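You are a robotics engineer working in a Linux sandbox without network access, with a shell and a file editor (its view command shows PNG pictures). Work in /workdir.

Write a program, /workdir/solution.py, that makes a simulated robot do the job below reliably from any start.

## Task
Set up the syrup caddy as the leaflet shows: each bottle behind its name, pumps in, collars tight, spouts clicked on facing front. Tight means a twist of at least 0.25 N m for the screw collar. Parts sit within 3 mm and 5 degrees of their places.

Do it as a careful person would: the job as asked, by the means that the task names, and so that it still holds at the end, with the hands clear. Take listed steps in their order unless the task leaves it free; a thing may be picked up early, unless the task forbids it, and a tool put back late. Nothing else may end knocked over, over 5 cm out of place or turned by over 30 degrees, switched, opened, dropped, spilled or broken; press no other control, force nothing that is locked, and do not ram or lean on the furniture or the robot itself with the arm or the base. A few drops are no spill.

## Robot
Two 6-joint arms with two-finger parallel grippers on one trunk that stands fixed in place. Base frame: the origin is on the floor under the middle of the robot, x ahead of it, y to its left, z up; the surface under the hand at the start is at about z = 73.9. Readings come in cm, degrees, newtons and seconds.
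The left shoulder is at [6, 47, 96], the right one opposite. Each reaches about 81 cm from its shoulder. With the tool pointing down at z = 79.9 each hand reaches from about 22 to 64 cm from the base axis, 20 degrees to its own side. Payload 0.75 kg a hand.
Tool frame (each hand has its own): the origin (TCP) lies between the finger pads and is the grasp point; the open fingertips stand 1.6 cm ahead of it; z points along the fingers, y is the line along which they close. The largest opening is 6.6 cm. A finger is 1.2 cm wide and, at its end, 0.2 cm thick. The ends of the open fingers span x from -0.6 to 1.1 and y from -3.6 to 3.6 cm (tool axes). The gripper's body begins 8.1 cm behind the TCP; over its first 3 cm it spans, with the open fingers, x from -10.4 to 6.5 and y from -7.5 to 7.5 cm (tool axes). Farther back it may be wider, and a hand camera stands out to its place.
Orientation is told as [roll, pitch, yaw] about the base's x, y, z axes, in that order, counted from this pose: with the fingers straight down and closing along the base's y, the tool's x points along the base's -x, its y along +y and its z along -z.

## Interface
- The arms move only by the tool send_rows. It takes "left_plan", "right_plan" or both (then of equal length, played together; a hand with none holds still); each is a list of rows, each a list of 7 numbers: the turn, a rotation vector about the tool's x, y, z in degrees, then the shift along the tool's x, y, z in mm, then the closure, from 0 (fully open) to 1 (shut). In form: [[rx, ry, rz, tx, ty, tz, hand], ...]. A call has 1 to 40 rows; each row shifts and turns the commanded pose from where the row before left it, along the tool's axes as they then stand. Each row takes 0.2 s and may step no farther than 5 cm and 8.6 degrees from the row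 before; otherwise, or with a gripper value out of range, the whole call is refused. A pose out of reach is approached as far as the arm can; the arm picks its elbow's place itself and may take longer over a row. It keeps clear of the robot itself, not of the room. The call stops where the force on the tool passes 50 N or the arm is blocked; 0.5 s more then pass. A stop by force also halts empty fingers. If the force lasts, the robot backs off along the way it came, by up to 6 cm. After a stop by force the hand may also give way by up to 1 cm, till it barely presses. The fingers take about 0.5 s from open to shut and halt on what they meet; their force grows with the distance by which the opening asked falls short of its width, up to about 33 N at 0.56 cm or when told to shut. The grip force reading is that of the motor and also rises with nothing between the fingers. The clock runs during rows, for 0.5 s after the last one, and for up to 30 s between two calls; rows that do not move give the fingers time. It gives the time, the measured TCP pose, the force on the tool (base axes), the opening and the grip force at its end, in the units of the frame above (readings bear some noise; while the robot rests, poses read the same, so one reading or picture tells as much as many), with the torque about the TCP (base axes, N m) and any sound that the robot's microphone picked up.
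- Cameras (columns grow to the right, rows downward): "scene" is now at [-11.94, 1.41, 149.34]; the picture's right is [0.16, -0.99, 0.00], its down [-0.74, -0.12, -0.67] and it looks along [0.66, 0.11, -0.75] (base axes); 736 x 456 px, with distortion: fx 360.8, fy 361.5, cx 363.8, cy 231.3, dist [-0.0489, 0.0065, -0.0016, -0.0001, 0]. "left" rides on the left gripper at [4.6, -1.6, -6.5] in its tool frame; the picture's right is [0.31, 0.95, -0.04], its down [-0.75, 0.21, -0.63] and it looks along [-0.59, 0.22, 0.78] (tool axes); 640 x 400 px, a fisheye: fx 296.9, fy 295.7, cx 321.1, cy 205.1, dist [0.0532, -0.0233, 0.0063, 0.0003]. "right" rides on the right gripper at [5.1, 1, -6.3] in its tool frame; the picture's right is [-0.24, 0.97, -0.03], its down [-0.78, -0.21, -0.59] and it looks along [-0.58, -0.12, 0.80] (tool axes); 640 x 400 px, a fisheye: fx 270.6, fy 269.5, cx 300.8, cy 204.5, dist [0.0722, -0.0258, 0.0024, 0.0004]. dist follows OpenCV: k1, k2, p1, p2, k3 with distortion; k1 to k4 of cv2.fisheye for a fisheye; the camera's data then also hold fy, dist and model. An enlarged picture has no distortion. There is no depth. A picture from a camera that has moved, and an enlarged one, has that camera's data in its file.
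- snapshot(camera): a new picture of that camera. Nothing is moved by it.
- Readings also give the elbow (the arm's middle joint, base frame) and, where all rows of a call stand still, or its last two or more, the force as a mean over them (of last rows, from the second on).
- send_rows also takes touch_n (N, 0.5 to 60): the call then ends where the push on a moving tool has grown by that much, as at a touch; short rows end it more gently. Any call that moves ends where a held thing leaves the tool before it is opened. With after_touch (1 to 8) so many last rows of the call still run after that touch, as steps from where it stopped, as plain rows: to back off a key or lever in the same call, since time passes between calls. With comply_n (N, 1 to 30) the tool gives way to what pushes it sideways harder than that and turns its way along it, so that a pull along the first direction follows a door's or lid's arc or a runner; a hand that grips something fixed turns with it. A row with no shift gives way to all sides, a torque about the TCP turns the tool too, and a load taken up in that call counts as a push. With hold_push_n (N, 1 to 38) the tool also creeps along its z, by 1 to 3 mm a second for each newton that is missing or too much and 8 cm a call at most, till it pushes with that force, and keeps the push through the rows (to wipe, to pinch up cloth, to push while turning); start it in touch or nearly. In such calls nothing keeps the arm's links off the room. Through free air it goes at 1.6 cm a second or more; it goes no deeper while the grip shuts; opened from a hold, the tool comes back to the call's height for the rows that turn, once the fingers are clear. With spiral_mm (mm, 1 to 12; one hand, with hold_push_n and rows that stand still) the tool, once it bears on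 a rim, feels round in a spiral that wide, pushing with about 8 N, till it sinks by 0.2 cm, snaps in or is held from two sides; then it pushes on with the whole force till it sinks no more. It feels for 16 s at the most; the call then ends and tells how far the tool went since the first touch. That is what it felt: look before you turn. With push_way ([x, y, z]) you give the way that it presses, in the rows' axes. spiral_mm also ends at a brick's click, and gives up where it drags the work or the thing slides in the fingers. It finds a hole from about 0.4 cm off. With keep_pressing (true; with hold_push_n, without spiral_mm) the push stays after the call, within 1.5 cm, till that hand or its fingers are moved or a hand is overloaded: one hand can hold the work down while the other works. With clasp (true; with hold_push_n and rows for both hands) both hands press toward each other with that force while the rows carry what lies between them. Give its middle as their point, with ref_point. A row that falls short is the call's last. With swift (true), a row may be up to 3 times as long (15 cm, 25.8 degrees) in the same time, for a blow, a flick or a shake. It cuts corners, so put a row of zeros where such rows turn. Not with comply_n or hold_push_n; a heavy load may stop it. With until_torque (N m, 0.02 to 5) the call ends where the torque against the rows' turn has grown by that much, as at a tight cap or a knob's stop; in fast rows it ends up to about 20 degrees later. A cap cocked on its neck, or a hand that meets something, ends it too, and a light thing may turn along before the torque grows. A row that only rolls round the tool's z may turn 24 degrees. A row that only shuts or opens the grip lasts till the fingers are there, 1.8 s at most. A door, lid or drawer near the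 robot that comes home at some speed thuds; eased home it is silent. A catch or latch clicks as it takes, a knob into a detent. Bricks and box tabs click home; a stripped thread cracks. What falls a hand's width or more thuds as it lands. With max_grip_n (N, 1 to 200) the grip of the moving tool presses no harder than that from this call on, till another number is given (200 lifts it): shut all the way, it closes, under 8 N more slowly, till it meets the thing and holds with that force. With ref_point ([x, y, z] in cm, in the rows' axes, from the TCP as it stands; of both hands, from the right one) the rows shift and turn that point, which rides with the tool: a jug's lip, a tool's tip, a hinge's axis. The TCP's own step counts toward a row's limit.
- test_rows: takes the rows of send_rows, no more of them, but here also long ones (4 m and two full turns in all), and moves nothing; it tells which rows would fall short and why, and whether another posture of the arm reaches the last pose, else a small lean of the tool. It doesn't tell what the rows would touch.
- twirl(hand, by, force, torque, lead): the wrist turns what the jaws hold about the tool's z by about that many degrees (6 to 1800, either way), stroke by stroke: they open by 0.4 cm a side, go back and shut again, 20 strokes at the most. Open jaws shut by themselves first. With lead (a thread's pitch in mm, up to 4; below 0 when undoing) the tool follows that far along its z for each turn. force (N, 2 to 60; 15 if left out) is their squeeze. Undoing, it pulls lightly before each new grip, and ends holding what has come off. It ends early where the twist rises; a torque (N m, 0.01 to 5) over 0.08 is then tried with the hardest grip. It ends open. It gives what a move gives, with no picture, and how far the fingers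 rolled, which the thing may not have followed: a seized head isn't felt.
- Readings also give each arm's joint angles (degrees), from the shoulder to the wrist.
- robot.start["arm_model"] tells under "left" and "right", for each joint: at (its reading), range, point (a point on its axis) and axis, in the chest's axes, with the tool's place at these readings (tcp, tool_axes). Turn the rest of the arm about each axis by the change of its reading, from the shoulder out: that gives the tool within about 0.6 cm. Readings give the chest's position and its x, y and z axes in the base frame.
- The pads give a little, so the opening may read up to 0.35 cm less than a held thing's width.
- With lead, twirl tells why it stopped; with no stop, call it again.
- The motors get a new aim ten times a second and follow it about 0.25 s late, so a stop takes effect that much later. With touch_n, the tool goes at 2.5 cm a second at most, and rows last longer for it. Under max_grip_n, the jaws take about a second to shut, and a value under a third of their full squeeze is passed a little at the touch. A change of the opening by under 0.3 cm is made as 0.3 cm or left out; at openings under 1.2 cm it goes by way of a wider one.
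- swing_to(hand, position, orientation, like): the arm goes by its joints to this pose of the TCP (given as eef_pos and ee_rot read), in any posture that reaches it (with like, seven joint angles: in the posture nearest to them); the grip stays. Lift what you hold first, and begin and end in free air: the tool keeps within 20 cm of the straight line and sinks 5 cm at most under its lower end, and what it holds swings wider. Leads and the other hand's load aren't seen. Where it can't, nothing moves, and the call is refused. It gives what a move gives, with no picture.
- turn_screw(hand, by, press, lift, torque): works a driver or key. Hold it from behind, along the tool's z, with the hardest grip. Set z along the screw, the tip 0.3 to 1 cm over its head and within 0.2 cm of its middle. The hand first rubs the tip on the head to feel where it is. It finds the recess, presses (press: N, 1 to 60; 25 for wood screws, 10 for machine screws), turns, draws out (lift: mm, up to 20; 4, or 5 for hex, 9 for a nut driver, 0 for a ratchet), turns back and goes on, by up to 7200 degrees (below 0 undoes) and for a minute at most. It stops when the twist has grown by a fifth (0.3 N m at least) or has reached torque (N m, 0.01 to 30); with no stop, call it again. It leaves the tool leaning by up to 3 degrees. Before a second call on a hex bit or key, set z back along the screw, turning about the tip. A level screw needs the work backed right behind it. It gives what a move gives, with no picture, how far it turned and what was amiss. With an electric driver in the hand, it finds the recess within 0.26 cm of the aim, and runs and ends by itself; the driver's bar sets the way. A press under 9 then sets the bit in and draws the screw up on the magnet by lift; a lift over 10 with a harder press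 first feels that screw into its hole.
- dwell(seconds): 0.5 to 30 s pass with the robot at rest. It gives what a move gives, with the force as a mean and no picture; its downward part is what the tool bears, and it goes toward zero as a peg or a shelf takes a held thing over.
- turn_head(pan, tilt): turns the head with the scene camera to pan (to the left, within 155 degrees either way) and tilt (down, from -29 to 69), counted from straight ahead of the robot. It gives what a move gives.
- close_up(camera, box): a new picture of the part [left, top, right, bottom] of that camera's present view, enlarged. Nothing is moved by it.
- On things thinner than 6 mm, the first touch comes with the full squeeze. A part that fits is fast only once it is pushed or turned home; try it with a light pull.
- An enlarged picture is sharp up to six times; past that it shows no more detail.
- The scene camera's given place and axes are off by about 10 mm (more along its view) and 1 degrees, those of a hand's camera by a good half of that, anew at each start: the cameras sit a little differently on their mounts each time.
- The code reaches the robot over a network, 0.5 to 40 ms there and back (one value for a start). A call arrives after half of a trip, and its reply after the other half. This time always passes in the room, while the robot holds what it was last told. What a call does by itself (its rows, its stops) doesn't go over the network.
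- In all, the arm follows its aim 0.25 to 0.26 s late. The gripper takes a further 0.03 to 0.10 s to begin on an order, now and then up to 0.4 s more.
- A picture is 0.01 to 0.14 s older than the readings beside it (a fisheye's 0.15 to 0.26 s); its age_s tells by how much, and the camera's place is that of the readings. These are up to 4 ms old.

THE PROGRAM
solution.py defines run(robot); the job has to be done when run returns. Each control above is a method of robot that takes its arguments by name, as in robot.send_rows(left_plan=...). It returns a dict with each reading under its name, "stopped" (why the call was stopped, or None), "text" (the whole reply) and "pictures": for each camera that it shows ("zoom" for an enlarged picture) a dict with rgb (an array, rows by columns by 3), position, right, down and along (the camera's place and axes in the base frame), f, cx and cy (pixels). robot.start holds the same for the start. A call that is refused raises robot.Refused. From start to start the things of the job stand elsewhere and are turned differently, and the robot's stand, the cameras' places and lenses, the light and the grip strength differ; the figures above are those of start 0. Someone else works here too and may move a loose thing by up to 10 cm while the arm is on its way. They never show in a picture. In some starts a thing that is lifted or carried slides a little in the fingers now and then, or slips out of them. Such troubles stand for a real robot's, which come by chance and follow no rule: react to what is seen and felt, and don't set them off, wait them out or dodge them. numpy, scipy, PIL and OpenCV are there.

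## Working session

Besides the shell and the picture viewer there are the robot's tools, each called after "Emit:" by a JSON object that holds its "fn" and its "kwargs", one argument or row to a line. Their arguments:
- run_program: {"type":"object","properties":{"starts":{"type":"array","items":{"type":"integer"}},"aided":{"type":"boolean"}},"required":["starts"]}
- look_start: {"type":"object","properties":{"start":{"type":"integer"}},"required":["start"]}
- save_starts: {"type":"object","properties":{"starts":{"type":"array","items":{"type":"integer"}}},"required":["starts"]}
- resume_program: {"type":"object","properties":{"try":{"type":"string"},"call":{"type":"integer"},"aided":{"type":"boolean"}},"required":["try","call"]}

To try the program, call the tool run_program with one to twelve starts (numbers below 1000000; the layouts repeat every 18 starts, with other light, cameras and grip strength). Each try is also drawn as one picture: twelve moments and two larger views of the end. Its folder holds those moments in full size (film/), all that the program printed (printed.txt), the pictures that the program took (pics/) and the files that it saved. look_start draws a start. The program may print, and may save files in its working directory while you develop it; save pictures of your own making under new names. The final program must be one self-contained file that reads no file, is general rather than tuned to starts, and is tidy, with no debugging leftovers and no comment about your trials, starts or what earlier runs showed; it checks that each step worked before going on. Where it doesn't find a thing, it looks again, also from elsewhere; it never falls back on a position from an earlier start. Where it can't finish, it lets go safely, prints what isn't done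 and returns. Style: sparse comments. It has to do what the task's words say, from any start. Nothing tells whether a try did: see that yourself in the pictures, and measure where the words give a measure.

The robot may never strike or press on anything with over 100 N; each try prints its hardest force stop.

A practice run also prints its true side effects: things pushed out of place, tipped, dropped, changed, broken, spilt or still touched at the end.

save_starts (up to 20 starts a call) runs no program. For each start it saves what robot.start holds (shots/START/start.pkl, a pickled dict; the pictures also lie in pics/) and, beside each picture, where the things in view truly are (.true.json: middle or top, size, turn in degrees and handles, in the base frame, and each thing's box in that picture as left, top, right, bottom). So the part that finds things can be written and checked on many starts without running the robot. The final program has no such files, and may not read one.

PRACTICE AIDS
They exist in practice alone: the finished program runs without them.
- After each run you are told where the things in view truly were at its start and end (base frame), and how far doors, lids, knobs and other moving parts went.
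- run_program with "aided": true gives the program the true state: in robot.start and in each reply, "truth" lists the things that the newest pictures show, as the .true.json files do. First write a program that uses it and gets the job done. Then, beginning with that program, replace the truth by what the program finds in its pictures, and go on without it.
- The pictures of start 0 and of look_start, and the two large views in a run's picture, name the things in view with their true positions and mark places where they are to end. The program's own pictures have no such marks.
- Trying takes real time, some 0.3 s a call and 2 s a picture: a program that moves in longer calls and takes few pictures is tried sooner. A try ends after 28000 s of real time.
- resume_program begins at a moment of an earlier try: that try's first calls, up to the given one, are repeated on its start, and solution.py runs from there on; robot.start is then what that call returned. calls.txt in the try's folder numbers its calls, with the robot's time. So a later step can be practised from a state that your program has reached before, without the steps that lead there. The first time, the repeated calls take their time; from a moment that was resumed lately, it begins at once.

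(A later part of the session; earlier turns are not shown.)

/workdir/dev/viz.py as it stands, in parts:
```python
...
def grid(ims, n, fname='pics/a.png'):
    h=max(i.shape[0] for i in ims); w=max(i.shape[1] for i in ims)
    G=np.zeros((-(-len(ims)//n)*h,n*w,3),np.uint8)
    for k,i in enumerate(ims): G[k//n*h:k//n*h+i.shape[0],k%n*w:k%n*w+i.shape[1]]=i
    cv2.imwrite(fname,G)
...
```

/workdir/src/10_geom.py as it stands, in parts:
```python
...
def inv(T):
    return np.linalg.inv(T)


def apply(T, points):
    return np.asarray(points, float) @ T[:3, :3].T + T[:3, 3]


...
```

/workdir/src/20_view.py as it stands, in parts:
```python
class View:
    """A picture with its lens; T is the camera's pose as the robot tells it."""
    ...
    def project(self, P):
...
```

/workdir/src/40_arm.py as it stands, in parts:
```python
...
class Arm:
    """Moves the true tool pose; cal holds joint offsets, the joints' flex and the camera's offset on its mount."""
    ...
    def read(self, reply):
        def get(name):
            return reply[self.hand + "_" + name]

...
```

```bash
cd /workdir && cat src/30_fit.py src/40_arm.py
```

```text
class Outline:
    """The visible edge points of a shape that stands at M in a camera's frame."""

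    def __init__(self, view, shape, M, others=()):
        eye = inv(M)[:3, 3]
        rows = shape.edges(eye)
        rows = rows[~hidden(shape.solids, eye, rows[:, :3], -0.04)]
        self.total = max(rows[:, 10].sum(), 1e-6)
        P = apply(M, rows[:, :3])
        keep = view.sees(view.project(P)) & (P[:, 2] > 0.5)
        for other, N in others:
            N = inv(N)
            keep &= ~hidden(other.solids, N[:3, 3], apply(N, P), 0.08)
        rows = rows[keep]
        self.view, self.points, self.kind, self.weight = view, rows[:, :3], rows[:, 9], rows[:, 10]
        self.uv = view.project(P[keep])
        self.tangent = unit(view.project(apply(M, self.points + 0.01 * rows[:, 3:6])) - self.uv)
        self.normal = self.tangent[:, ::-1] * [1, -1]
        outward = view.project(apply(M, self.points + 0.01 * rows[:, 6:9])) - self.uv
        self.normal[(outward * self.normal).sum(1) < 0] *= -1

    def scan(self, reach):
        """Edge strength, 0 to 1, at each pixel across the outline."""
        t = np.arange(-reach - 2, reach + 3.0)
        at = self.uv[:, None] + t[:, None] * self.normal[:, None]
        colour = np.mean([self.view.sample(at + k * self.tangent[:, None]) for k in (-2, -1, 0, 1, 2)], 0)
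        inner, outer = colour[:, :-2], colour[:, 2:]
        slope = np.linalg.norm(inner - outer, axis=2)
        contrast = np.linalg.norm(np.log((inner + 30) / (outer + 30)), axis=2)[:, 1:-1]
        kind = self.kind[:, None]
        whiter = inner.min(2) - outer.min(2)
        slope[(kind == LIGHT) & (whiter < 0)] = 0
        slope[(kind == TINT) & (whiter > 0)] = 0
        slope[(kind == DARK) & (inner.max(2) > outer.max(2))] = 0
        a, b, c = slope[:, :-2], slope[:, 1:-1], slope[:, 2:]
        peak = (b > a) & (b >= c) & (contrast > 0.035)
        self.offset = t[2:-2] + np.clip(0.5 * (a - c) / np.minimum(a - 2 * b + c, -1e-9), -0.5, 0.5)
        self.strength = np.where(peak, contrast / (contrast + 0.1), 0)

    def moved(self, M):
        return ((self.view.project(apply(M, self.points)) - self.uv) * self.normal).sum(1)

    def match(self, moved, width):
        """For each point the likeliest edge of the picture, and how well it agrees."""
        good = self.strength * np.exp(-0.5 * ((self.offset - moved[:, None]) / width) ** 2)
        best = good.argmax(1)
        rows = np.arange(len(best))
        return self.offset[rows, best], good[rows, best]

    def table(self, width):
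        t = np.arange(self.offset.shape[1]) - self.offset.shape[1] // 2
        return (self.strength[:, None] * np.exp(-0.5 * ((self.offset[:, None] - t[:, None]) / width) ** 2)).max(2)


def outlines(sights, reach):
    """sights: (view, shape, pose in the camera, weight); those of no weight only hide others."""
    found = []
    for i, (view, shape, M, weight) in enumerate(sights):
        if weight > 0:
            o = Outline(view, shape, M, [s[1:3] for j, s in enumerate(sights) if j != i and s[0] is view])
            o.index, o.weight, o.total = i, o.weight * weight, o.total * weight
            if len(o.points):
                o.scan(reach)
                found.append(o)
    return found


def slopes(sights, x, spread, lines):
    """How far the outlines have moved at x, and how they move with each parameter's spread."""
    def moved(y):
        now = sights(y)
        return np.concatenate([o.moved(now[o.index][2]) for o in lines])

    base = moved(x)
    J = np.zeros((len(base), len(x)))
    for k in np.flatnonzero(spread):
        J[:, k] = (moved(x + np.eye(len(x))[k] * spread[k] * 1e-3) - base) * 1e3
    return base, J


class Fit:
    """Moves parameters x (zero beforehand, give or take spread) till the shapes' edges lie on the pictures'."""

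    def __init__(self, sights, spread, x=None, widths=(5, 3, 2, 1.3, 1.0), extra=None):
        spread = np.asarray(spread, float)
        x = np.zeros(len(spread)) if x is None else np.array(x, float)
        safe = np.where(spread > 0, spread, 1)
        self.x, self.score, self.seen, self.scores, self.error = x, 0.0, 0.0, {}, spread
        for width in widths:
            lines = outlines(sights(x), int(2.5 * width + 2))
            if not lines:
                return
            _, J = slopes(sights, x, spread, lines)
            weight = np.concatenate([o.weight for o in lines])
            cuts = np.cumsum([len(o.weight) for o in lines])[:-1]
            dz = np.zeros(len(x))
            for _ in range(6):
                pairs = [o.match(m, width) for o, m in zip(lines, np.split(J @ dz, cuts))]
                offset, good = map(np.concatenate, zip(*pairs))
                w = weight * good / (1.5 * width) ** 2
                H = J.T @ (J * w[:, None]) + np.eye(len(x))
                dz = np.linalg.solve(H, J.T @ (w * offset) - x / safe * (spread > 0))
            x = x + dz * spread
        self.x = x
        self.score = float(weight @ good / weight.sum())
        self.seen = float(weight.sum() / sum(o.total for o in lines))
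        self.scores = {o.index: float(o.weight @ p[1] / o.weight.sum()) for o, p in zip(lines, pairs)}
        self.cover = {o.index: float(o.weight.sum() / o.total) for o in lines}
        self.error = np.sqrt(np.diag(np.linalg.inv(H))) * spread
        self.strain = float(np.sum((x / safe * (spread > 0)) ** 2))


def edge_field(view, blur):
    """Per pixel: the doubled direction of colour edges, and the ways in which it gets whiter and brighter."""
    if blur not in view.fields:
        def slope(a):
            return [cv2.Sobel(a, cv2.CV_32F, *d, scale=0.25) for d in ((1, 0), (0, 1))]

        colour = np.log(cv2.GaussianBlur(view.rgb, (0, 0), 1.1) + 30)
        gx, gy = slope(colour)
        xx, yy, xy = (gx * gx).sum(2), (gy * gy).sum(2), (gx * gy).sum(2)
        maps = [(xx - yy) / (xx + yy + 0.006), 2 * xy / (xx + yy + 0.006)]
        for level in (colour.min(2), colour.max(2)):
            gx, gy = slope(level)
            size = np.hypot(gx, gy)
            maps += [g * size / (size * size + 0.005) for g in (gx, gy)]
        view.fields[blur] = np.dstack([cv2.GaussianBlur(m * view.usable, (0, 0), blur) * view.usable for m in maps])
    return view.fields[blur]


def sweep(sights, x, reach, blur, keep):
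    """The best-looking parameters on a grid round x; reach tells how far each one is varied."""
    axes = list(reach)
    now = sights(x)
    nudged = [sights(x + np.eye(len(x))[k] * reach[k] * 0.01) for k in axes]
    lines = outlines(now, 1)
    if not lines:
        return []
    flows = [np.stack([o.view.project(apply(n[o.index][2], o.points)) - o.uv for n in nudged], 0) * 100 for o in lines]
    pixels = np.sqrt((np.concatenate(flows, 1) ** 2).sum(2).mean(1))
    counts = np.ceil(pixels / (1.3 * blur))
    counts = np.ceil(counts * min(1.0, (30000 / np.prod(2 * counts + 1)) ** (1 / len(axes))))
    trials = np.array(list(itertools.product(*[np.linspace(-1, 1, int(2 * n + 1)) for n in counts])), np.float32)
    total = np.zeros(len(trials))
    for o, flow in zip(lines, flows):
        field = edge_field(o.view, blur)
        (nx, ny), kind = o.normal.T, o.kind
        white, dark = (kind == TINT) * 1.0 - (kind == LIGHT), kind == DARK
        plain = np.where(kind == ANY, 1.0, 0.5)
        wanted = np.stack([plain * (nx * nx - ny * ny), plain * 2 * nx * ny,
                           white * nx, white * ny, dark * nx, dark * ny], 1) * o.weight[:, None]
        for i in range(len(wanted)):
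            u, v = np.clip(o.uv[i] + trials @ flow[:, i] + 0.5, 0, [o.view.w - 1, o.view.h - 1]).astype(int).T
            total += field[v, u] @ wanted[i]
    total /= sum(o.weight.sum() for o in lines)
    best = []
    for _ in range(keep):
        i = total.argmax()
        if total[i] <= 0:
            break
        y = np.array(x, float)
        y[axes] += trials[i] * [reach[k] for k in axes]
        best.append((total[i], y))
        total[np.linalg.norm((trials - trials[i]) * pixels, axis=1) < 2.5 * blur] = 0
    return best


def search(sights, spread, reach, starts=None, blur=2.0, keep=3):
    """A fit that begins with a sweep from each of the starts."""
    starts = [np.zeros(len(spread))] if starts is None else [np.array(x, float) for x in starts]
    found = sorted((c for x in starts for c in sweep(sights, x, reach, blur, keep)), key=lambda c: -c[0])
    begin = [x for value, x in found[:keep] if value > 0.6 * found[0][0]] or starts[:1]
    return max((Fit(sights, spread, x, (4, 2.5, 1.5, 1.0)) for x in begin), key=lambda fit: fit.score)
class Trouble(Exception):
    """A step has not worked."""


class Chain:
    """The kinematics of one arm, from the model that the robot gives."""

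    USED = [0, 1, 3, 4, 5, 6]

    def __init__(self, model, chest):
        self.at, self.limits = np.radians(model["at"])[self.USED], np.radians(model["range"])[self.USED]
        self.points = np.array(model["point"])[self.USED] + chest
        self.axes = unit(np.array(model["axis"])[self.USED])
        u, _, vt = np.linalg.svd(np.array(model["tool_axes"]).T)
        self.home = pose(np.array(model["tcp"]) + chest, u @ vt)
        self.shoulder = self.points[1]

    def frames(self, q):
        T, points, axes = np.eye(4), [], []
        for point, axis, angle in zip(self.points, self.axes, q - self.at):
            points.append(T[:3, :3] @ point + T[:3, 3])
            axes.append(T[:3, :3] @ axis)
            R = turn(axis * angle)
            T = T @ pose(point - R @ point, R)
        return T @ self.home, np.array(points), np.array(axes)

    def forward(self, q):
        return self.frames(q)[0]

    def jacobian(self, q):
        T, points, axes = self.frames(q)
        return T, np.vstack([np.cross(axes, T[:3, 3] - points).T, axes.T])

    def weight_torques(self, q, load=0.0):
        """A rough reckoning of what the joints bear, in N m."""
        T, points, axes = self.frames(q)
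        tip = T[:3, 3]
        masses = [(1, 0.8, (points[1] + 2 * points[2]) / 3), (2, 0.7, (points[2] + points[4]) / 2),
                  (4, 0.75, (points[4] + tip) / 2), (5, 0.1, apply(T, [-8, 0, -10])), (5, load, tip)]
        lever = sum(kg * (at - points) * (np.arange(6) <= last)[:, None] for last, kg, at in masses)
        return 0.0981 * (lever[:, 0] * axes[:, 1] - lever[:, 1] * axes[:, 0])

    def inverse(self, goal, q):
        """The joint angles near q that give the pose, or None."""
        q, scale = np.array(q, float), np.array([1, 1, 1, 20, 20, 20])
        for _ in range(40):
            T, J = self.jacobian(q)
            miss = np.r_[goal[:3, 3] - T[:3, 3], turn_of(goal[:3, :3] @ T[:3, :3].T)] * scale
            if np.abs(miss).max() < 1e-3:
                return q
            J = J * scale[:, None]
            dq = np.linalg.solve(J.T @ J + 0.05 * np.eye(6), J.T @ miss)
            q += dq * min(1.0, 0.35 / np.abs(dq).max())
        return None

    def ease(self, q):
        """Degrees by which the posture keeps off the joints' ends, a straight elbow and a straight wrist."""
        ends = min((q - self.limits[:, 0]).min(), (self.limits[:, 1] - q).min())
        return min(ends - 6 * DEG, q[2] - 16 * DEG, q[4] - 12 * DEG) / DEG


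class Arm:
    """Moves the true tool pose; cal holds joint offsets, the joints' flex and the camera's offset on its mount."""

    SAG = -np.array([0, 0.14, 0.115, 1.5, 0.9, 0]) * DEG
    FRICTION = np.array([0.18, 0.15, 0.5, 0.2, 0.2, 0.2]) * DEG
    LOAD_FRICTION = np.array([0, 0.09, 0, 0, 0, 0]) * DEG

    def __init__(self, robot, hand):
        self.robot, self.hand = robot, hand
        start = robot.start
        self.chain = Chain(start["arm_model"][hand], np.array(start["chest position"]))
        self.cal = np.zeros(18)
        self.closure = self.load = 0.0
        self.lag = np.zeros((6, 3))
        self.way = np.zeros(6, int)
        self.heard = ""
        self.read(start)
        self.aim = self.q.copy()
        self.synced = False
        self.mount = inv(self.told) @ View(start["pictures"][hand]).T

    def read(self, reply):
        def get(name):
            return reply[self.hand + "_" + name]

        R = Rotation.from_euler("xyz", get("ee_rot"), degrees=True).as_matrix() @ DOWN_TOOL
        self.told = pose(get("eef_pos"), R)
        rough = np.radians(get("joint angles"))[Chain.USED]
        fine = self.chain.inverse(self.told, rough)
        self.q = rough if fine is None or np.abs(fine - rough).max() > DEG else fine
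        self.gap, self.force, self.moment = get("finger_gap"), np.array(get("force")), np.array(get("moment"))
        self.reply = reply
        return reply

    def bend(self, q, cal=None):
        cal = self.cal if cal is None else cal
        return cal[:6] + cal[6:12] * self.chain.weight_torques(q, self.load)

    def pose_at(self, q, cal=None):
        return self.chain.forward(q + self.bend(q, cal))

    @property
    def T(self):
        return self.pose_at(self.q)

    @property
    def camera(self):
        """The camera's pose in the tool frame."""
        return self.mount @ step(self.cal[12:])

    def solve(self, T, near=None):
        """The readings at which the tool truly has the pose T, or None."""
        if near is None:
            way = T[:3, 3] - 20 * T[:3, 2] - self.chain.shoulder
            heading = np.arctan2(way[1], way[0])
            near = np.array([heading * self.chain.axes[0, 2], 0.2, 1.6, 0, 1.1, 0])
            now, _, axes = self.chain.frames(near)
            near[5] = wrap(yaw_of(T[:3, :3] @ now[:3, :3].T)) * DEG * np.sign(axes[5, 2])
        q = self.chain.inverse(T, near)
        if q is None:
            return None
        q = q - self.bend(q - self.bend(q))
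        return q if self.chain.ease(q) > 0 else None

    def swing(self, q):
        """Goes by the joints; afterwards the pose that the robot aims at is known."""
        T = self.chain.forward(q)
        angles = Rotation.from_matrix(T[:3, :3] @ DOWN_TOOL).as_euler("xyz", degrees=True)
        try:
            self.read(self.robot.swing_to(hand=self.hand, position=T[:3, 3].tolist(), orientation=angles.tolist(),
                                          like=np.insert(q / DEG, 2, 0).tolist()))
        except self.robot.Refused:
            return False
        self.aim, self.way, self.synced = q, np.zeros(6, int), not self.reply["stopped"]
        return self.synced

    def lead(self, q, way):
        """How far the aim must lie off q to hold each joint (way 0) or to keep it moving (way 1 or -1)."""
        torque = self.chain.weight_torques(q, self.load)
        return self.SAG * torque + way * (self.FRICTION + self.LOAD_FRICTION * np.abs(torque)) + self.lag[range(6), way]

    def send(self, aims, rest=1, **options):
        rows, last = [], self.chain.forward(self.aim)
        for aim in aims:
            T = self.chain.forward(aim)
            move = inv(last) @ T
            spin = turn_of(move[:3, :3])
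            n = int(max(norm(move[:3, 3]) / 4.8, norm(spin) / DEG / 8.4)) + 1
            rows += [[*spin / n / DEG, *turn(-spin * i / n) @ move[:3, 3] * 10 / n] for i in range(n)]
            last, self.aim = T, aim
        rows = [[*map(float, row), float(self.closure)] for row in rows + [[0] * 6] * rest]
        for i in range(0, len(rows), 40):
            reply = self.read(self.robot.send_rows(**{self.hand + "_plan": rows[i:i + 40]}, **options))
            if reply["stopped"] or any("out of reach" in key for key in reply):
                self.lose_aim()
                return False
        return True

    def lose_aim(self):
        self.way, self.synced = np.zeros(6, int), False
        self.aim = self.q + self.lead(self.q, self.way)

    def follow(self, path, rest=1):
        aims, turned = [], self.q.copy()
        for q in path:
            moves = (np.abs(q - turned) > 0.04 * DEG) | ((q - turned) * self.way > 0)
            self.way = np.where(moves, np.sign(q - turned), self.way).astype(int)
            turned = np.where(moves, q, turned)
            aims.append(q + self.lead(q, self.way))
        return self.send(aims, rest)

    def plan(self, poses, speed):
        """Readings along straight lines through the poses, speed in cm a row, easing in and out."""
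        poses = [self.T] + list(poses)
        spins = [turn_of(b[:3, :3] @ a[:3, :3].T) for a, b in zip(poses, poses[1:])]
        lengths = [max(norm(b[:3, 3] - a[:3, 3]), 0.5 * norm(w) / DEG, 1e-3) for a, b, w in zip(poses, poses[1:], spins)]
        marks = np.r_[0, np.cumsum(lengths)]
        for n in itertools.count(1):
            k = np.arange(n)
            steps = np.minimum(speed, np.minimum(0.6 * (k + 1) ** 1.5, 0.12 * (n - k) ** 2))
            if steps.sum() >= marks[-1]:
                break
        path, q = [], self.q
        for at in np.cumsum(steps) * marks[-1] / steps.sum():
            i = min(np.searchsorted(marks, at) - 1, len(lengths) - 1)
            t, a, b = (at - marks[i]) / lengths[i], poses[i], poses[i + 1]
            q = self.solve(pose(a[:3, 3] + t * (b[:3, 3] - a[:3, 3]), turn(t * spins[i]) @ a[:3, :3]), q)
            if q is None:
                raise Trouble(f"the {self.hand} arm cannot reach {b[:3, 3].round()}")
            path.append(q)
        return path

    def move(self, *poses, speed=3.8, within=None):
        if not self.follow(self.plan(poses, speed)):
            raise Trouble(f"the {self.hand} arm was stopped: {self.reply['stopped'] or 'out of reach'}")
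        if within:
            self.settle(poses[-1], within)

    def settle(self, goal, within, point=(0, 0, 0), tries=5):
        """Works a point of the tool onto its goal, joint by joint, against their friction. Only in free air."""
        for _ in range(tries):
            T = self.T
            at = apply(T, point)
            miss = np.r_[apply(goal, point) - at, turn_of(goal[:3, :3] @ T[:3, :3].T)]
            scale = 1 / np.array([within, within, 2 * within, *[0.3 * DEG + 0.1 * within] * 3])
            if norm((miss * scale)[:3]) < 1 and norm((miss * scale)[3:]) < 1:
                return
            J = self.chain.jacobian(self.q)[1]
            J[:3] += np.cross(J[3:].T, at - T[:3, 3]).T
            J, miss = J * scale[:, None], miss * scale

            def use(joints):
                dq = np.zeros(6)
                dq[joints] = np.linalg.lstsq(J[:, joints], miss, rcond=None)[0]
                doubt = np.where(np.sign(dq) == self.way, 0.04, 0.1) * DEG * (dq != 0)
                return norm(J @ dq - miss) ** 2 + norm(J * doubt) ** 2, dq

            choices = [list(c) for n in range(1, 7) for c in itertools.combinations(range(6), n)]
            dq = min(map(use, choices), key=lambda c: c[0])[1]
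            moving = dq != 0
            self.way = np.where(moving, np.sign(dq), self.way).astype(int)
            wanted = self.q + dq
            lead = self.lead(wanted, self.way)
            self.send([np.where(moving, wanted - dq * left + lead, self.aim) for left in (0.6, 0.2, 0)], rest=0)
            self.lag[moving, self.way[moving]] += np.clip(0.8 * (wanted - self.q), -0.4 * DEG, 0.4 * DEG)[moving]

    def jaws(self, gap, **options):
        self.closure = float(np.clip(1 - gap / 6.6, 0, 1))
        self.send([], rest=1, **options)
```

```bash
cd /workdir && cat dev/load.py dev/viz.py dev/caddy_p.py dev/exp1.py mont.py
```

```text
import pickle, glob, time, sys, os, json
for f in sorted(glob.glob('/workdir/src/[1-4]*.py'))+['/workdir/dev/viz.py']: exec(compile(open(f).read(),f,'exec'))
def draw(sights, view=None, k=1, fname=None):
    view = view or sights[0][0]
    im = cv2.resize(np.clip(view.rgb,0,255).astype(np.uint8)[..., ::-1].copy(), None, fx=k, fy=k, interpolation=cv2.INTER_CUBIC)
    for o in outlines(sights, 5):
        if o.view is not view: continue
        off, good = o.match(np.zeros(len(o.uv)), 1.0)
        for (u, v), g in zip(o.uv, good):
            cv2.circle(im, (int(((u+.5)*k-.5)*16), int(((v+.5)*k-.5)*16)), 20, (0,255,255) if g > .2 else (255,0,255), -1, cv2.LINE_AA, 4)
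    if fname: cv2.imwrite(fname, im)
    return im
def grid(ims, n, fname='pics/a.png'):
    h=max(i.shape[0] for i in ims); w=max(i.shape[1] for i in ims)
    G=np.zeros((-(-len(ims)//n)*h,n*w,3),np.uint8)
    for k,i in enumerate(ims): G[k//n*h:k//n*h+i.shape[0],k%n*w:k%n*w+i.shape[1]]=i
    cv2.imwrite(fname,G)
def things(tr, n): return [t for t in tr if t['name'].endswith(n)]
np.set_printoptions(precision=3,suppress=True,linewidth=190)
def fit_dims(cls, d0, sd, groups, spread=(1,1,1,.05,.05,.05), widths=(4,3,2,2,1.5,1.5,1,1,1), verbose=True):
    """groups: list of [T_obj(with scale), [(view, T_cam_world, others)]]"""
    d=np.array(d0,float); sd=np.array(sd,float); spread=np.array(spread,float); m=len(spread)
    for width in widths:
        sh=cls(d); n=len(d); H=np.eye(n); g=-(d-d0)/np.where(sd>0,sd,1); sc=[]
        alt=[cls(d+np.eye(n)[k]*sd[k]*1e-4) for k in range(n)]
        for G in groups:
            T0=G[0]
            def S(x):
                return [(v,sh,C@T0@step(x)@scaled(1+(x[6] if m>6 else 0)),1) for v,C,_ in G[1]]+[(v,a,b,0) for v,C,oth in G[1] for a,b in oth]
            if len(G)<3: G.append(np.zeros(m))
            f=Fit(S,spread,x=G[2],widths=(width,width)); G[2]=f.x; sc.append(f.score)
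            L=outlines(S(f.x),int(2.5*width+2))
            if not L: continue
            _,J=slopes(S,f.x,spread,L); Jd=[];r=[];w=[]
            for o in L:
                M=S(f.x)[o.index][2]; eye=inv(M)[:3,3]; rows=sh.edges(eye)
                idx=np.abs(rows[None,:,:3]-o.points[:,None]).sum(2).argmin(1)
                cols=[]
                for a in alt:
                    e=a.edges(eye)
                    cols.append(((o.view.project(apply(M,e[idx,:3]))-o.uv)*o.normal).sum(1)*1e4 if len(e)==len(rows) else 0*idx)
                Jd.append(np.stack(cols,1))
                off,good=o.match(np.zeros(len(idx)),width); r.append(off); w.append(good*o.weight/(1.5*width)**2*(np.abs(Jd[-1]).max(1)<500))
            Jd=np.vstack(Jd);r=np.concatenate(r);w=np.concatenate(w)
            A=J.T@(J*w[:,None])+np.eye(m);B=J.T@(Jd*w[:,None])
            H+=Jd.T@(Jd*w[:,None])-B.T@np.linalg.solve(A,B); g+=Jd.T@(w*r)-B.T@np.linalg.solve(A,J.T@(w*r)-f.x/np.where(spread>0,spread,1))
        d=d+np.linalg.solve(H,g)*sd
    if verbose: print(' '.join(f'{k}={v:.3f}' for k,v in zip(cls.names,d)),'score',np.mean(sc).round(3))
    return d
class CaddyP:
    names='L W hb a pitch H x0 lw l0 l1 ax'.split()
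    def __init__(s, d):
        s.d=d; L,W,hb,a,pitch,H,x0,lw,l0,l1,ax=d
        s.solids=[Box([-W,-L,0],[W,L,hb])]+[Box([x0-ax,y-a,0],[x0+ax,y+a,H]) for y in(-pitch,0,pitch)]
        e=[frame([[-W,-L,z],[-W,L,z],[W,L,z],[W,-L,z]],(12,30),ANY,w) for z,w in((0,.3),(hb,.6))]
        for y in(-pitch,0,pitch):
            c=[[x0-ax,y-a],[x0-ax,y+a],[x0+ax,y+a],[x0+ax,y-a]]
            e.append(frame([p+[H] for p in c],(8,8),ANY,.6))
            e+=[line(p+[hb],p+[H],4,weight=.4) for p in c]
            e.append(frame([[x0-ax,y-lw,l0],[x0-ax,y+lw,l0],[x0-ax,y+lw,l1],[x0-ax,y-lw,l1]],(5,9),TINT))
        s.e=np.vstack(e)
    def edges(s,eye): return s.e
import pickle
def thing(r, n):
    return [t for t in r['truth'] if t['name'].endswith(n)]
def run(robot):
    np.set_printoptions(precision=2,suppress=True,linewidth=190)
    L, A = Arm(robot, 'left'), Arm(robot, 'right')
    log=[]
    for a in (L,A):
        def wrapped(aims, rest=1, a=a, f=a.send, **k):
            q0=a.q.copy(); r=f(aims,rest,**k); log.append((a.hand,q0,a.q.copy(),a.aim.copy(),a.way.copy(),len(aims),a.force,a.moment)); return r
        a.send=wrapped
    print(L.swing(L.solve(pose([28,55,105], tool(0)))), A.swing(A.solve(pose([26,-50,105], tool(0)))))
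    robot.turn_head(pan=-3, tilt=50)
    r = robot.snapshot(camera='scene'); cam = View(r['pictures']['scene'])
    out = []
    def zoom(name, P, w):
        P=apply(inv(cam.T),P); u,v=cam.project(P); w=w*cam.f[0]/P[2]
        q = robot.close_up(camera='scene', box=[int(u-w), int(v-w*.62), int(u+w), int(v+w*.62)])
        out.append(dict(name=name, pic=q['pictures']['zoom'], truth=q['truth']))
    def snap(a, name, box=None):
        q = robot.snapshot(camera=a.hand) if box is None else robot.close_up(camera=a.hand, box=box)
        out.append(dict(name=name, hand=a.hand, pic=q['pictures'][a.hand if box is None else 'zoom'], truth=q['truth'], q=a.q.copy(), gap=a.gap, way=a.way.copy()))
    def mean(n): return np.mean([t['centre'] for t in r['truth'] if any(t['name'].endswith(k) for k in n)],0)
    out.append(dict(name='scene',pic=r['pictures']['scene'],truth=r['truth']))
    zoom('caddy0', mean(['caddy']), 17)
    zoom('bottles', mean(['syrup bottle']), 18)
    zoom('pumps', mean(['syrup pump']), 16)
    zoom('tray', mean(['collar','spout']), 16)
    zoom('wideL', [48,16,78], 32)
    zoom('wideR', [48,-26,78], 32)
    c = thing(r, 'caddy')[0]; s = c['size'][0]/24.2; yaw = c['yaw']+90; z0 = c['foot_top_z'][0]
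    C = pose([*c['centre'][:2], z0], about_z(yaw))
    G = pose(np.array([-1.0, -3.9, 5.0]) * s, tool(0,35))
    A.closure = 0.2
    A.move(pose([32,-25,100],tool(0,20)), shifted(C@G,[0,0,6])); A.move(C@G, speed=1.5); A.jaws(0)
    W = pose([33,-8,z0])
    A.move(C@pose([-6,0,0])@G, W@G, speed=1.2); A.follow([A.q]); A.jaws(5.3)
    A.move(shifted(A.T,[0,0,8])); A.closure = 0
    A.swing(A.solve(pose([26,-45,100], tool(0))))
    r = robot.snapshot(camera='scene'); c = thing(r, 'caddy')[0]; C = np.array(c['centre'])
    zoom('caddy', C, 17)
    rng = np.random.default_rng(1)
    for a, sg in ((A, 1), (L, -1)):
        a.move(pose([C[0]-3, C[1], 94], tool(sg*40, 25)))
        n = 0
        while n < 16:
            R = tool(sg*rng.uniform(-70, 170), rng.choice([0, rng.uniform(0, 40)]))
            view = R @ np.array([-0.3, 0, 0.95])
            p = C + [0, rng.uniform(-8, 8), 0] - view * rng.uniform(9, 18)
            q = a.solve(pose(p,R))
            if p[2] < 85 or q is None or a.chain.ease(q)<15 or p[0] < 24 or p[0]>40: continue
            a.closure = [0,.33,.66,1][n%4]
            try: a.move(pose(p,R))
            except Trouble as e: print(e); continue
            e0=a.T[:3,3]-p; k=len(log)
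            a.settle(pose(p,R),.05); e1=a.T[:3,3]-p; k1=len(log)-k
            snap(a, 'pose'); n += 1
            if n<=4: snap(a,'posez',[170,50,470,350])
            p=p+rng.normal(0,.2,3); k=len(log); a.settle(pose(p,R),.05)
            print(a.hand,e0,k1,e1,len(log)-k,a.T[:3,3]-p)
        print((a.lag/DEG).T)
        a.move(pose([30,-25*sg,100], tool(0)))
        a.swing(a.solve(pose([26,-52*sg,105], tool(0))))
    pickle.dump(dict(out=out, log=log, start={k:v for k,v in robot.start.items()}), open('data.pkl', 'wb'))
    print(' '*1500)
import sys, cv2, numpy as np
import os
if os.path.exists(sys.argv[1]): os.remove(sys.argv[1])
out=sys.argv[1]; n=int(sys.argv[2]); fs=sys.argv[3:]
sc=1
if fs[0].startswith('s='): sc=float(fs[0][2:]); fs=fs[1:]
ims=[cv2.imread(f) for f in fs]
if sc!=1: ims=[cv2.resize(i,None,fx=sc,fy=sc,interpolation=cv2.INTER_AREA if sc<1 else cv2.INTER_CUBIC) for i in ims]
h=max(i.shape[0] for i in ims); w=max(i.shape[1] for i in ims)
rows=(len(ims)+n-1)//n
G=np.zeros((rows*h,n*w,3),np.uint8)
for k,i in enumerate(ims):
    i=i.copy()
    p=fs[k].split('/')
    lab=p[-1][:-4] if len(p)<3 or len(set(f.rsplit('/',1)[0] for f in fs))==1 else p[1]+' '+p[-1][:-4]
    cv2.putText(i,lab,(3,12),0,0.42,(0,0,0),3);cv2.putText(i,lab,(3,12),0,0.42,(0,255,255),1)
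    G[k//n*h:k//n*h+i.shape[0],k%n*w:k%n*w+i.shape[1]]=i
cv2.imwrite(out,G)
```

View /workdir/start0/pics/000_scene.png

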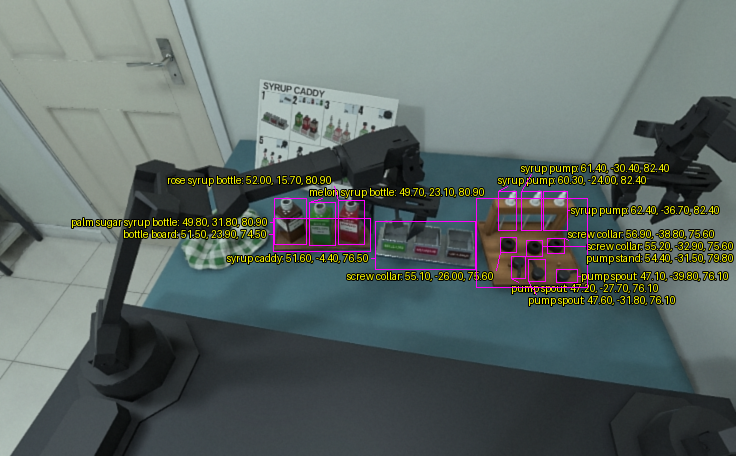

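```bash
cd /workdir && ls runs/007_start4/pics | grep png | head -60 | tr '\n' ' ' && python3 mont.py pics/a.png 2 $(ls runs/007_start4/pics/*zoom.png | head -6)
```

```text
000_left.png 000_right.png 000_scene.png 004_scene.png 005_zoom.png 006_zoom.png 007_zoom.png 008_zoom.png 009_zoom.png 010_zoom.png 022_scene.png 023_zoom.png 033_right.png 034_zoom.png 048_right.png 049_zoom.png 060_right.png 061_zoom.png 070_right.png 071_zoom.png 082_right.png 090_right.png 097_right.png 111_right.png 125_right.png 139_right.png 151_right.png 165_right.png 178_right.png 192_right.png 205_right.png 218_right.png 235_left.png 236_zoom.png 245_left.png 246_zoom.png 252_left.png 253_zoom.png 262_left.png 263_zoom.png 272_left.png 277_left.png 290_left.png 301_left.png 309_left.png 319_left.png 332_left.png 342_left.png 355_left.png 368_left.png 380_left.png 393_left.png 
```

View /workdir/pics/a.png

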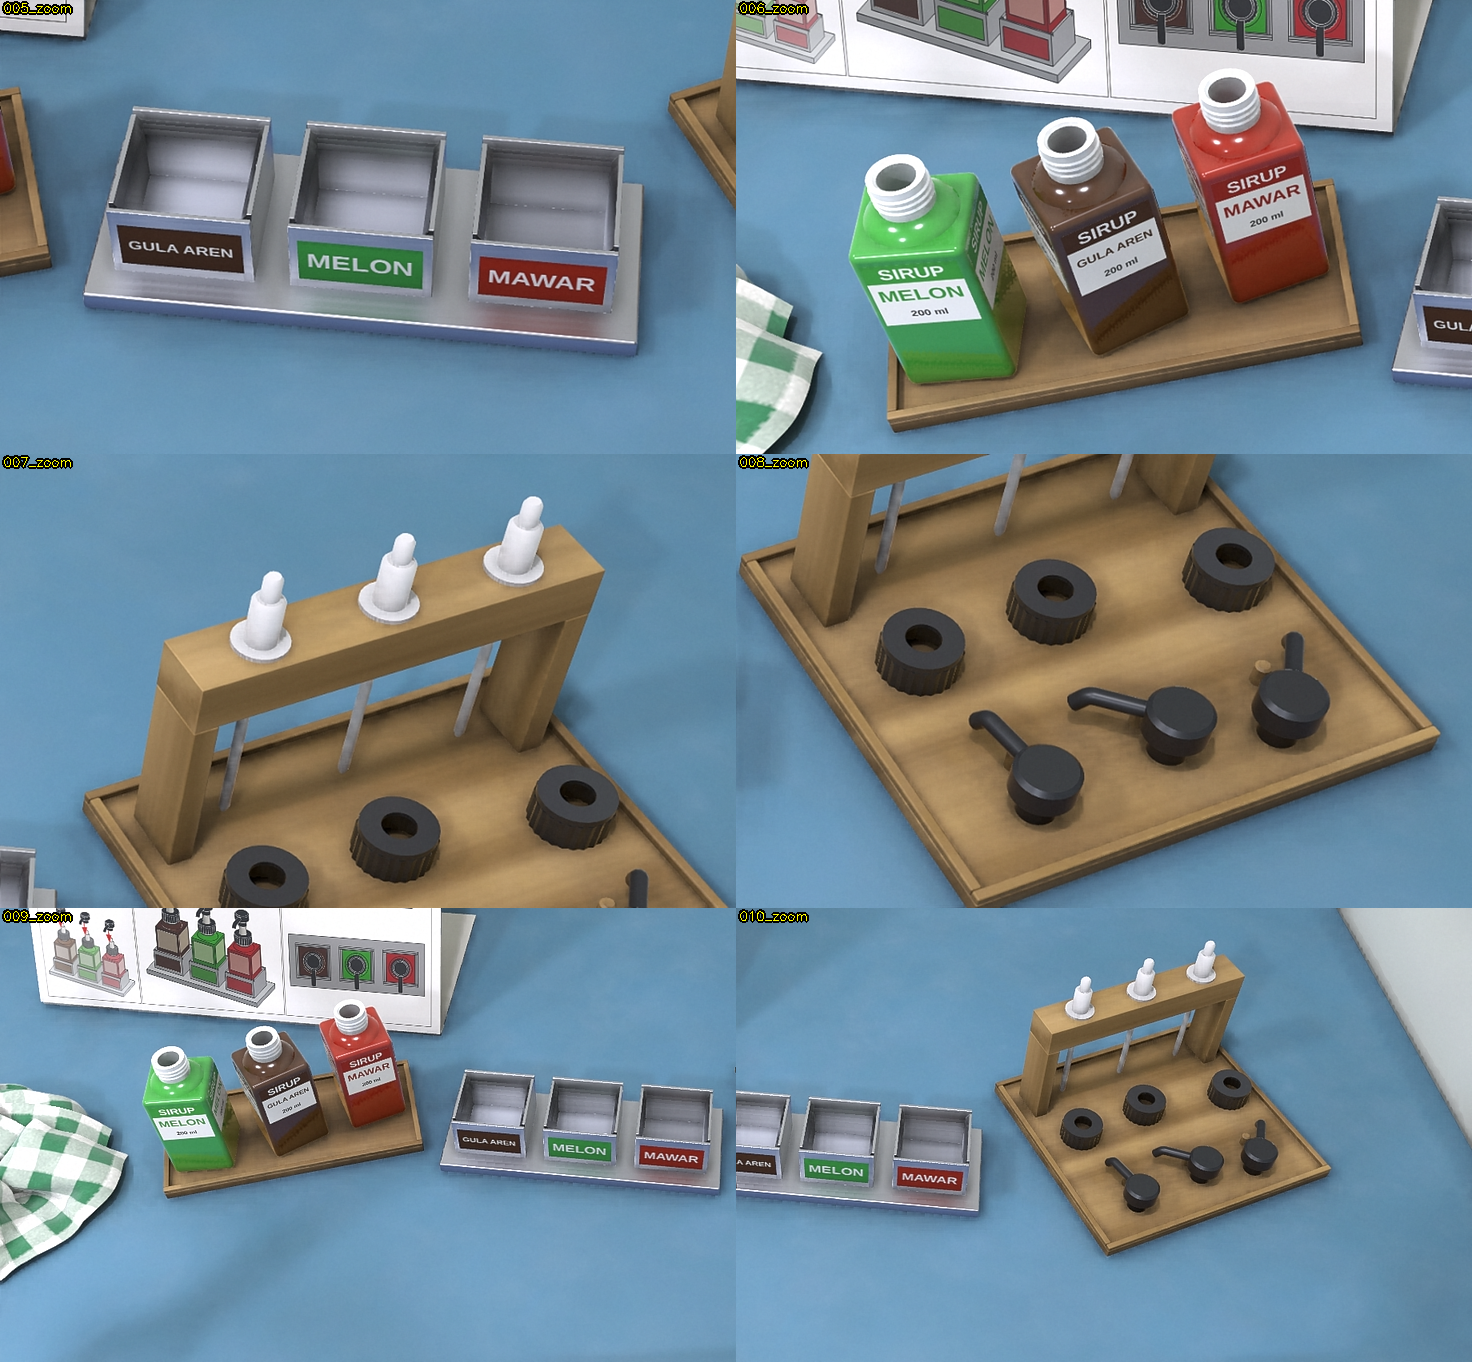

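```bash
cd /workdir && P=runs/007_start4/pics; python3 mont.py pics/a.png 2 $P/033_right.png $P/048_right.png $P/060_right.png $P/070_right.png $P/235_left.png $P/262_left.png; python3 mont.py pics/b.png 3 s=0.8 $P/034_zoom.png $P/061_zoom.png $P/071_zoom.png $P/236_zoom.png $P/253_zoom.png $P/263_zoom.png; python3 -c "
import pickle
d=pickle.load(open('runs/007_start4/data.pkl','rb'))
for t in d['out'][0]['truth']: print(t)
"
```

```text
{'name': 'syrup caddy', 'centre': [49.5, -3.0, 75.6], 'size': [25.1, 9.6, 5.2], 'yaw': -100.0, 'tilt': 0, 'foot_top_z': [73.0, 78.2]}
{'name': 'palm sugar syrup bottle', 'centre': [52.3, 23.7, 79.8], 'size': [5.2, 5.2, 12.0], 'yaw': 30.0, 'tilt': 0, 'foot_top_z': [73.8, 85.9]}
{'name': 'syrup pump', 'centre': [55.8, -24.3, 81.4], 'size': [2.5, 2.5, 13.8], 'yaw': 95.0, 'tilt': 0, 'foot_top_z': [74.5, 88.3]}
{'name': 'melon syrup bottle', 'centre': [50.4, 31.1, 79.8], 'size': [5.2, 5.2, 12.0], 'yaw': 92.0, 'tilt': 0, 'foot_top_z': [73.8, 85.9]}
{'name': 'syrup pump', 'centre': [57.7, -30.2, 81.4], 'size': [2.5, 2.5, 13.8], 'yaw': -4.0, 'tilt': 0, 'foot_top_z': [74.5, 88.3]}
{'name': 'rose syrup bottle', 'centre': [55.1, 16.7, 79.8], 'size': [5.2, 5.2, 12.0], 'yaw': 22.0, 'tilt': 0, 'foot_top_z': [73.8, 85.9]}
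{'name': 'syrup pump', 'centre': [59.7, -36.1, 81.4], 'size': [2.5, 2.5, 13.8], 'yaw': -102.0, 'tilt': 0, 'foot_top_z': [74.5, 88.3]}
{'name': 'screw collar', 'centre': [50.7, -25.1, 74.8], 'size': [3.6, 3.6, 1.8], 'yaw': 158.0, 'tilt': 0, 'foot_top_z': [73.9, 75.6]}
{'name': 'pump spout', 'centre': [43.9, -27.7, 75.2], 'size': [2.9, 6.0, 2.7], 'yaw': 116.0, 'tilt': 0, 'foot_top_z': [73.9, 76.6]}
{'name': 'screw collar', 'centre': [53.2, -31.5, 74.8], 'size': [3.6, 3.6, 1.8], 'yaw': -129.0, 'tilt': 0, 'foot_top_z': [73.9, 75.6]}
{'name': 'pump spout', 'centre': [45.9, -33.3, 75.2], 'size': [2.9, 6.0, 2.7], 'yaw': 154.0, 'tilt': 0, 'foot_top_z': [73.9, 76.6]}
{'name': 'screw collar', 'centre': [54.6, -40.0, 74.8], 'size': [3.6, 3.6, 1.8], 'yaw': 21.0, 'tilt': 0, 'foot_top_z': [73.9, 75.6]}
{'name': 'pump spout', 'centre': [47.3, -40.3, 75.2], 'size': [2.9, 6.0, 2.7], 'yaw': 70.0, 'tilt': 0, 'foot_top_z': [73.9, 76.6]}
{'name': 'napkin', 'centre': [49.0, 49.6, 75.0], 'corners': [[36.8, 48.3, 73.1], [50.7, 38.8, 73.1], [55.6, 55.6, 73.1], [42.6, 60.8, 73.3]], 'top_z': 78.4, 'own_corners': [[49.2, 47.7, 73.1], [53.1, 40.3, 74.1], [50.7, 38.8, 73.1], [38.5, 58.2, 73.1]], 'lies_open': 0.31}
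{'name': 'pump stand', 'centre': [51.2, -32.4, 78.9], 'size': [22.8, 20.8, 11.6], 'yaw': -72.0, 'tilt': 0, 'foot_top_z': [73.0, 84.7]}
```

View /workdir/pics/a.png

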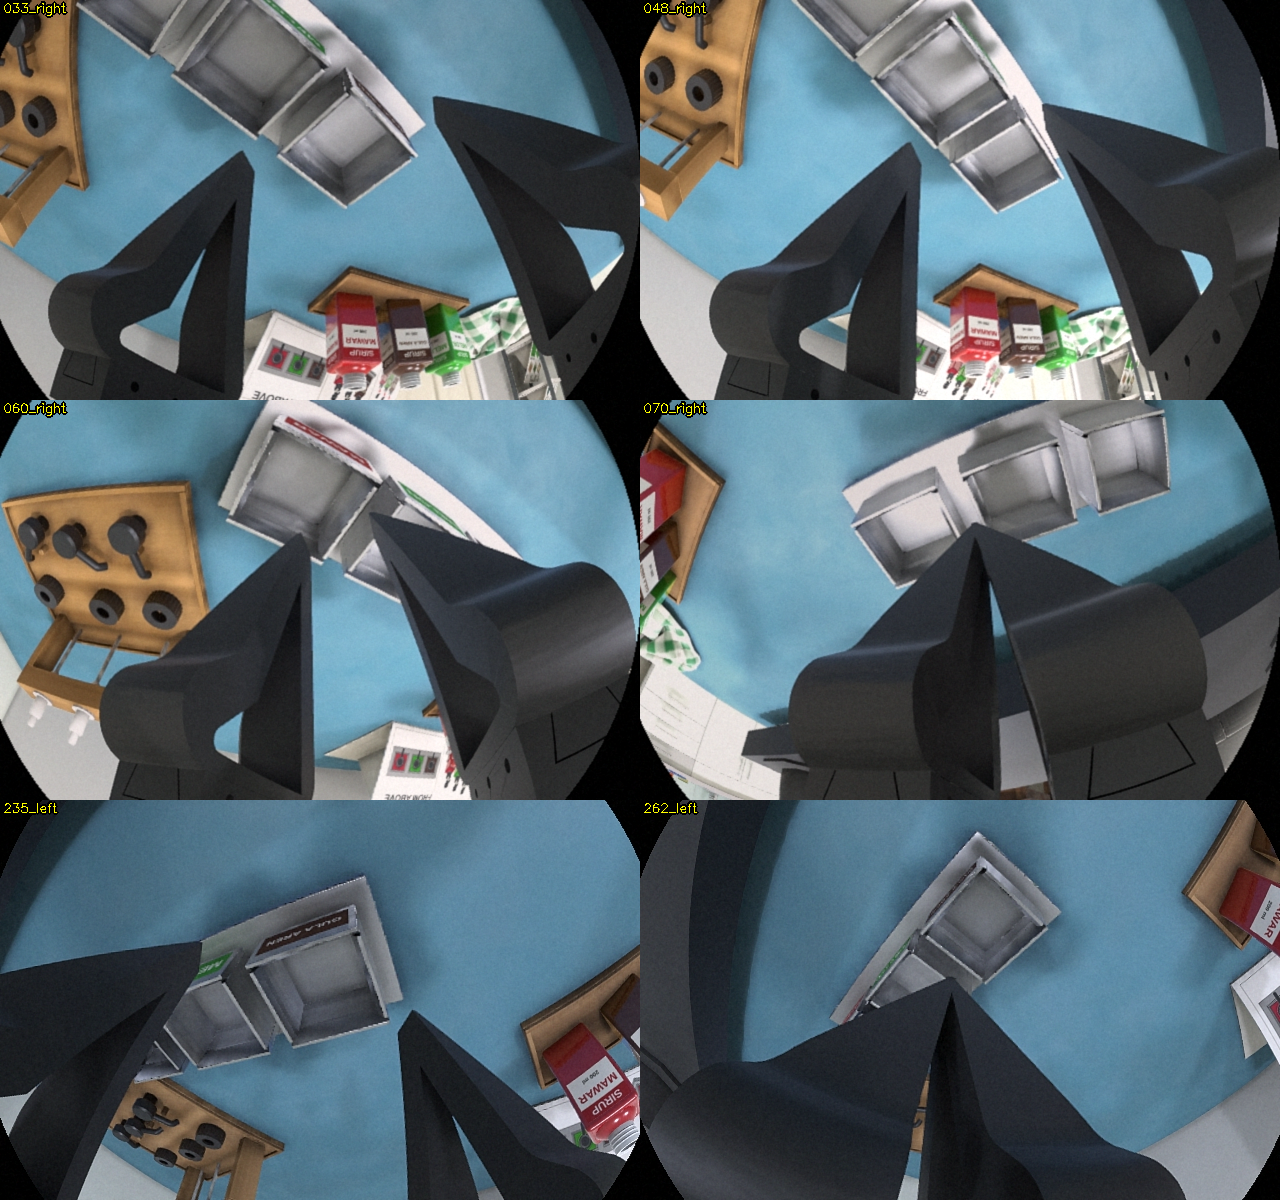

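View /workdir/pics/b.png

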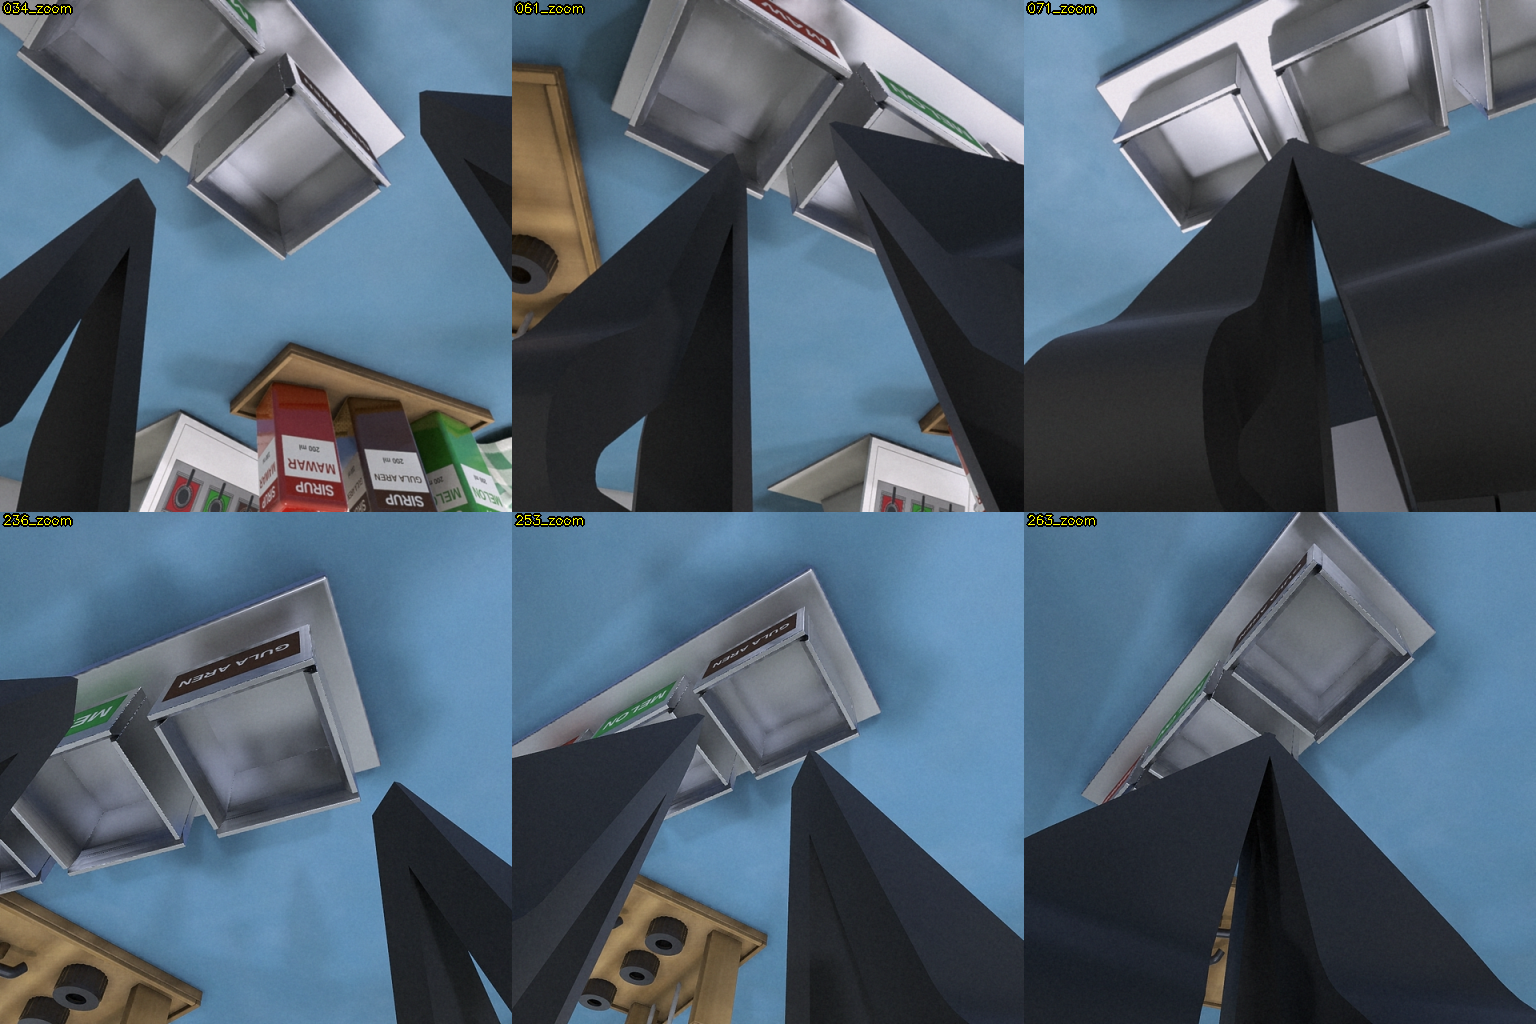

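```bash
cd /workdir && cat > t.py <<'E'
exec(open('dev/load.py').read())
# rough triangulation of finger corner points from the start pictures' told camera poses
for st in (4,5,7,9):
    d=pickle.load(open(f'runs/007_start{st}/data.pkl','rb'))
    class R: start=d['start']
    for h in('left','right'):
        a=Arm(R,h); print(st,h,a.mount[:3,3], [o['gap'] for o in d['out'] if o.get('hand')==h][:8])
d=pickle.load(open(f'runs/007_start4/data.pkl','rb'))
class R: start=d['start']
ims=[]
for h in('right','left'):
  a=Arm(R,h)
  for o in [o for o in d['out'] if o.get('hand')==h and o['name']=='pose'][:3:2]:
    v=View(o['pic']); im=cv2.resize(v.rgb[...,::-1].astype(np.uint8),None,fx=1.25,fy=1.25)
    for sg in(-1,1):
        g=o['gap']/2
        for z in (1.6,0,-2,-4,-6):
            for x in(1.1,0,-1,-2):
                u=v.project(apply(inv(a.mount),[x,sg*g,z]))*1.25
                cv2.circle(im,(int(u[0]),int(u[1])),2,(0,0,255) if x==0 else (0,255,255),-1)
    ims.append(im)
grid(ims,2)
E
python3 t.py
```

```text
4 left [ 4.803 -1.479 -6.079] [6.59, 6.59, 4.4, 4.4, 2.18, 2.18, 0.0, 0.0]
4 right [ 5.513  0.853 -6.779] [6.59, 6.59, 4.48, 4.48, 2.26, 2.26, 0.0, 0.0]
5 left [ 4.84  -0.619 -6.167] [6.59, 6.59, 4.41, 4.41, 2.2, 2.2, 0.0, 0.0]
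5 right [ 5.433  1.37  -6.817] [6.55, 6.55, 4.45, 4.45, 2.24, 2.24, 0.0, 0.0]
7 left [ 4.76  -1.826 -6.455] [6.6, 6.6, 4.4, 4.4, 2.2, 2.2, 0.0, 0.0]
7 right [ 5.052  1.364 -6.776] [6.6, 6.6, 4.38, 4.38, 2.28, 2.28, 0.0, 0.0]
9 left [ 4.782 -0.76  -6.115] [6.6, 6.6, 4.4, 4.4, 2.2, 2.2, 0.0, 0.0]
9 right [ 5.547  1.361 -6.527] [6.56, 6.56, 4.48, 4.48, 2.24, 2.24, 0.0, 0.0]
```

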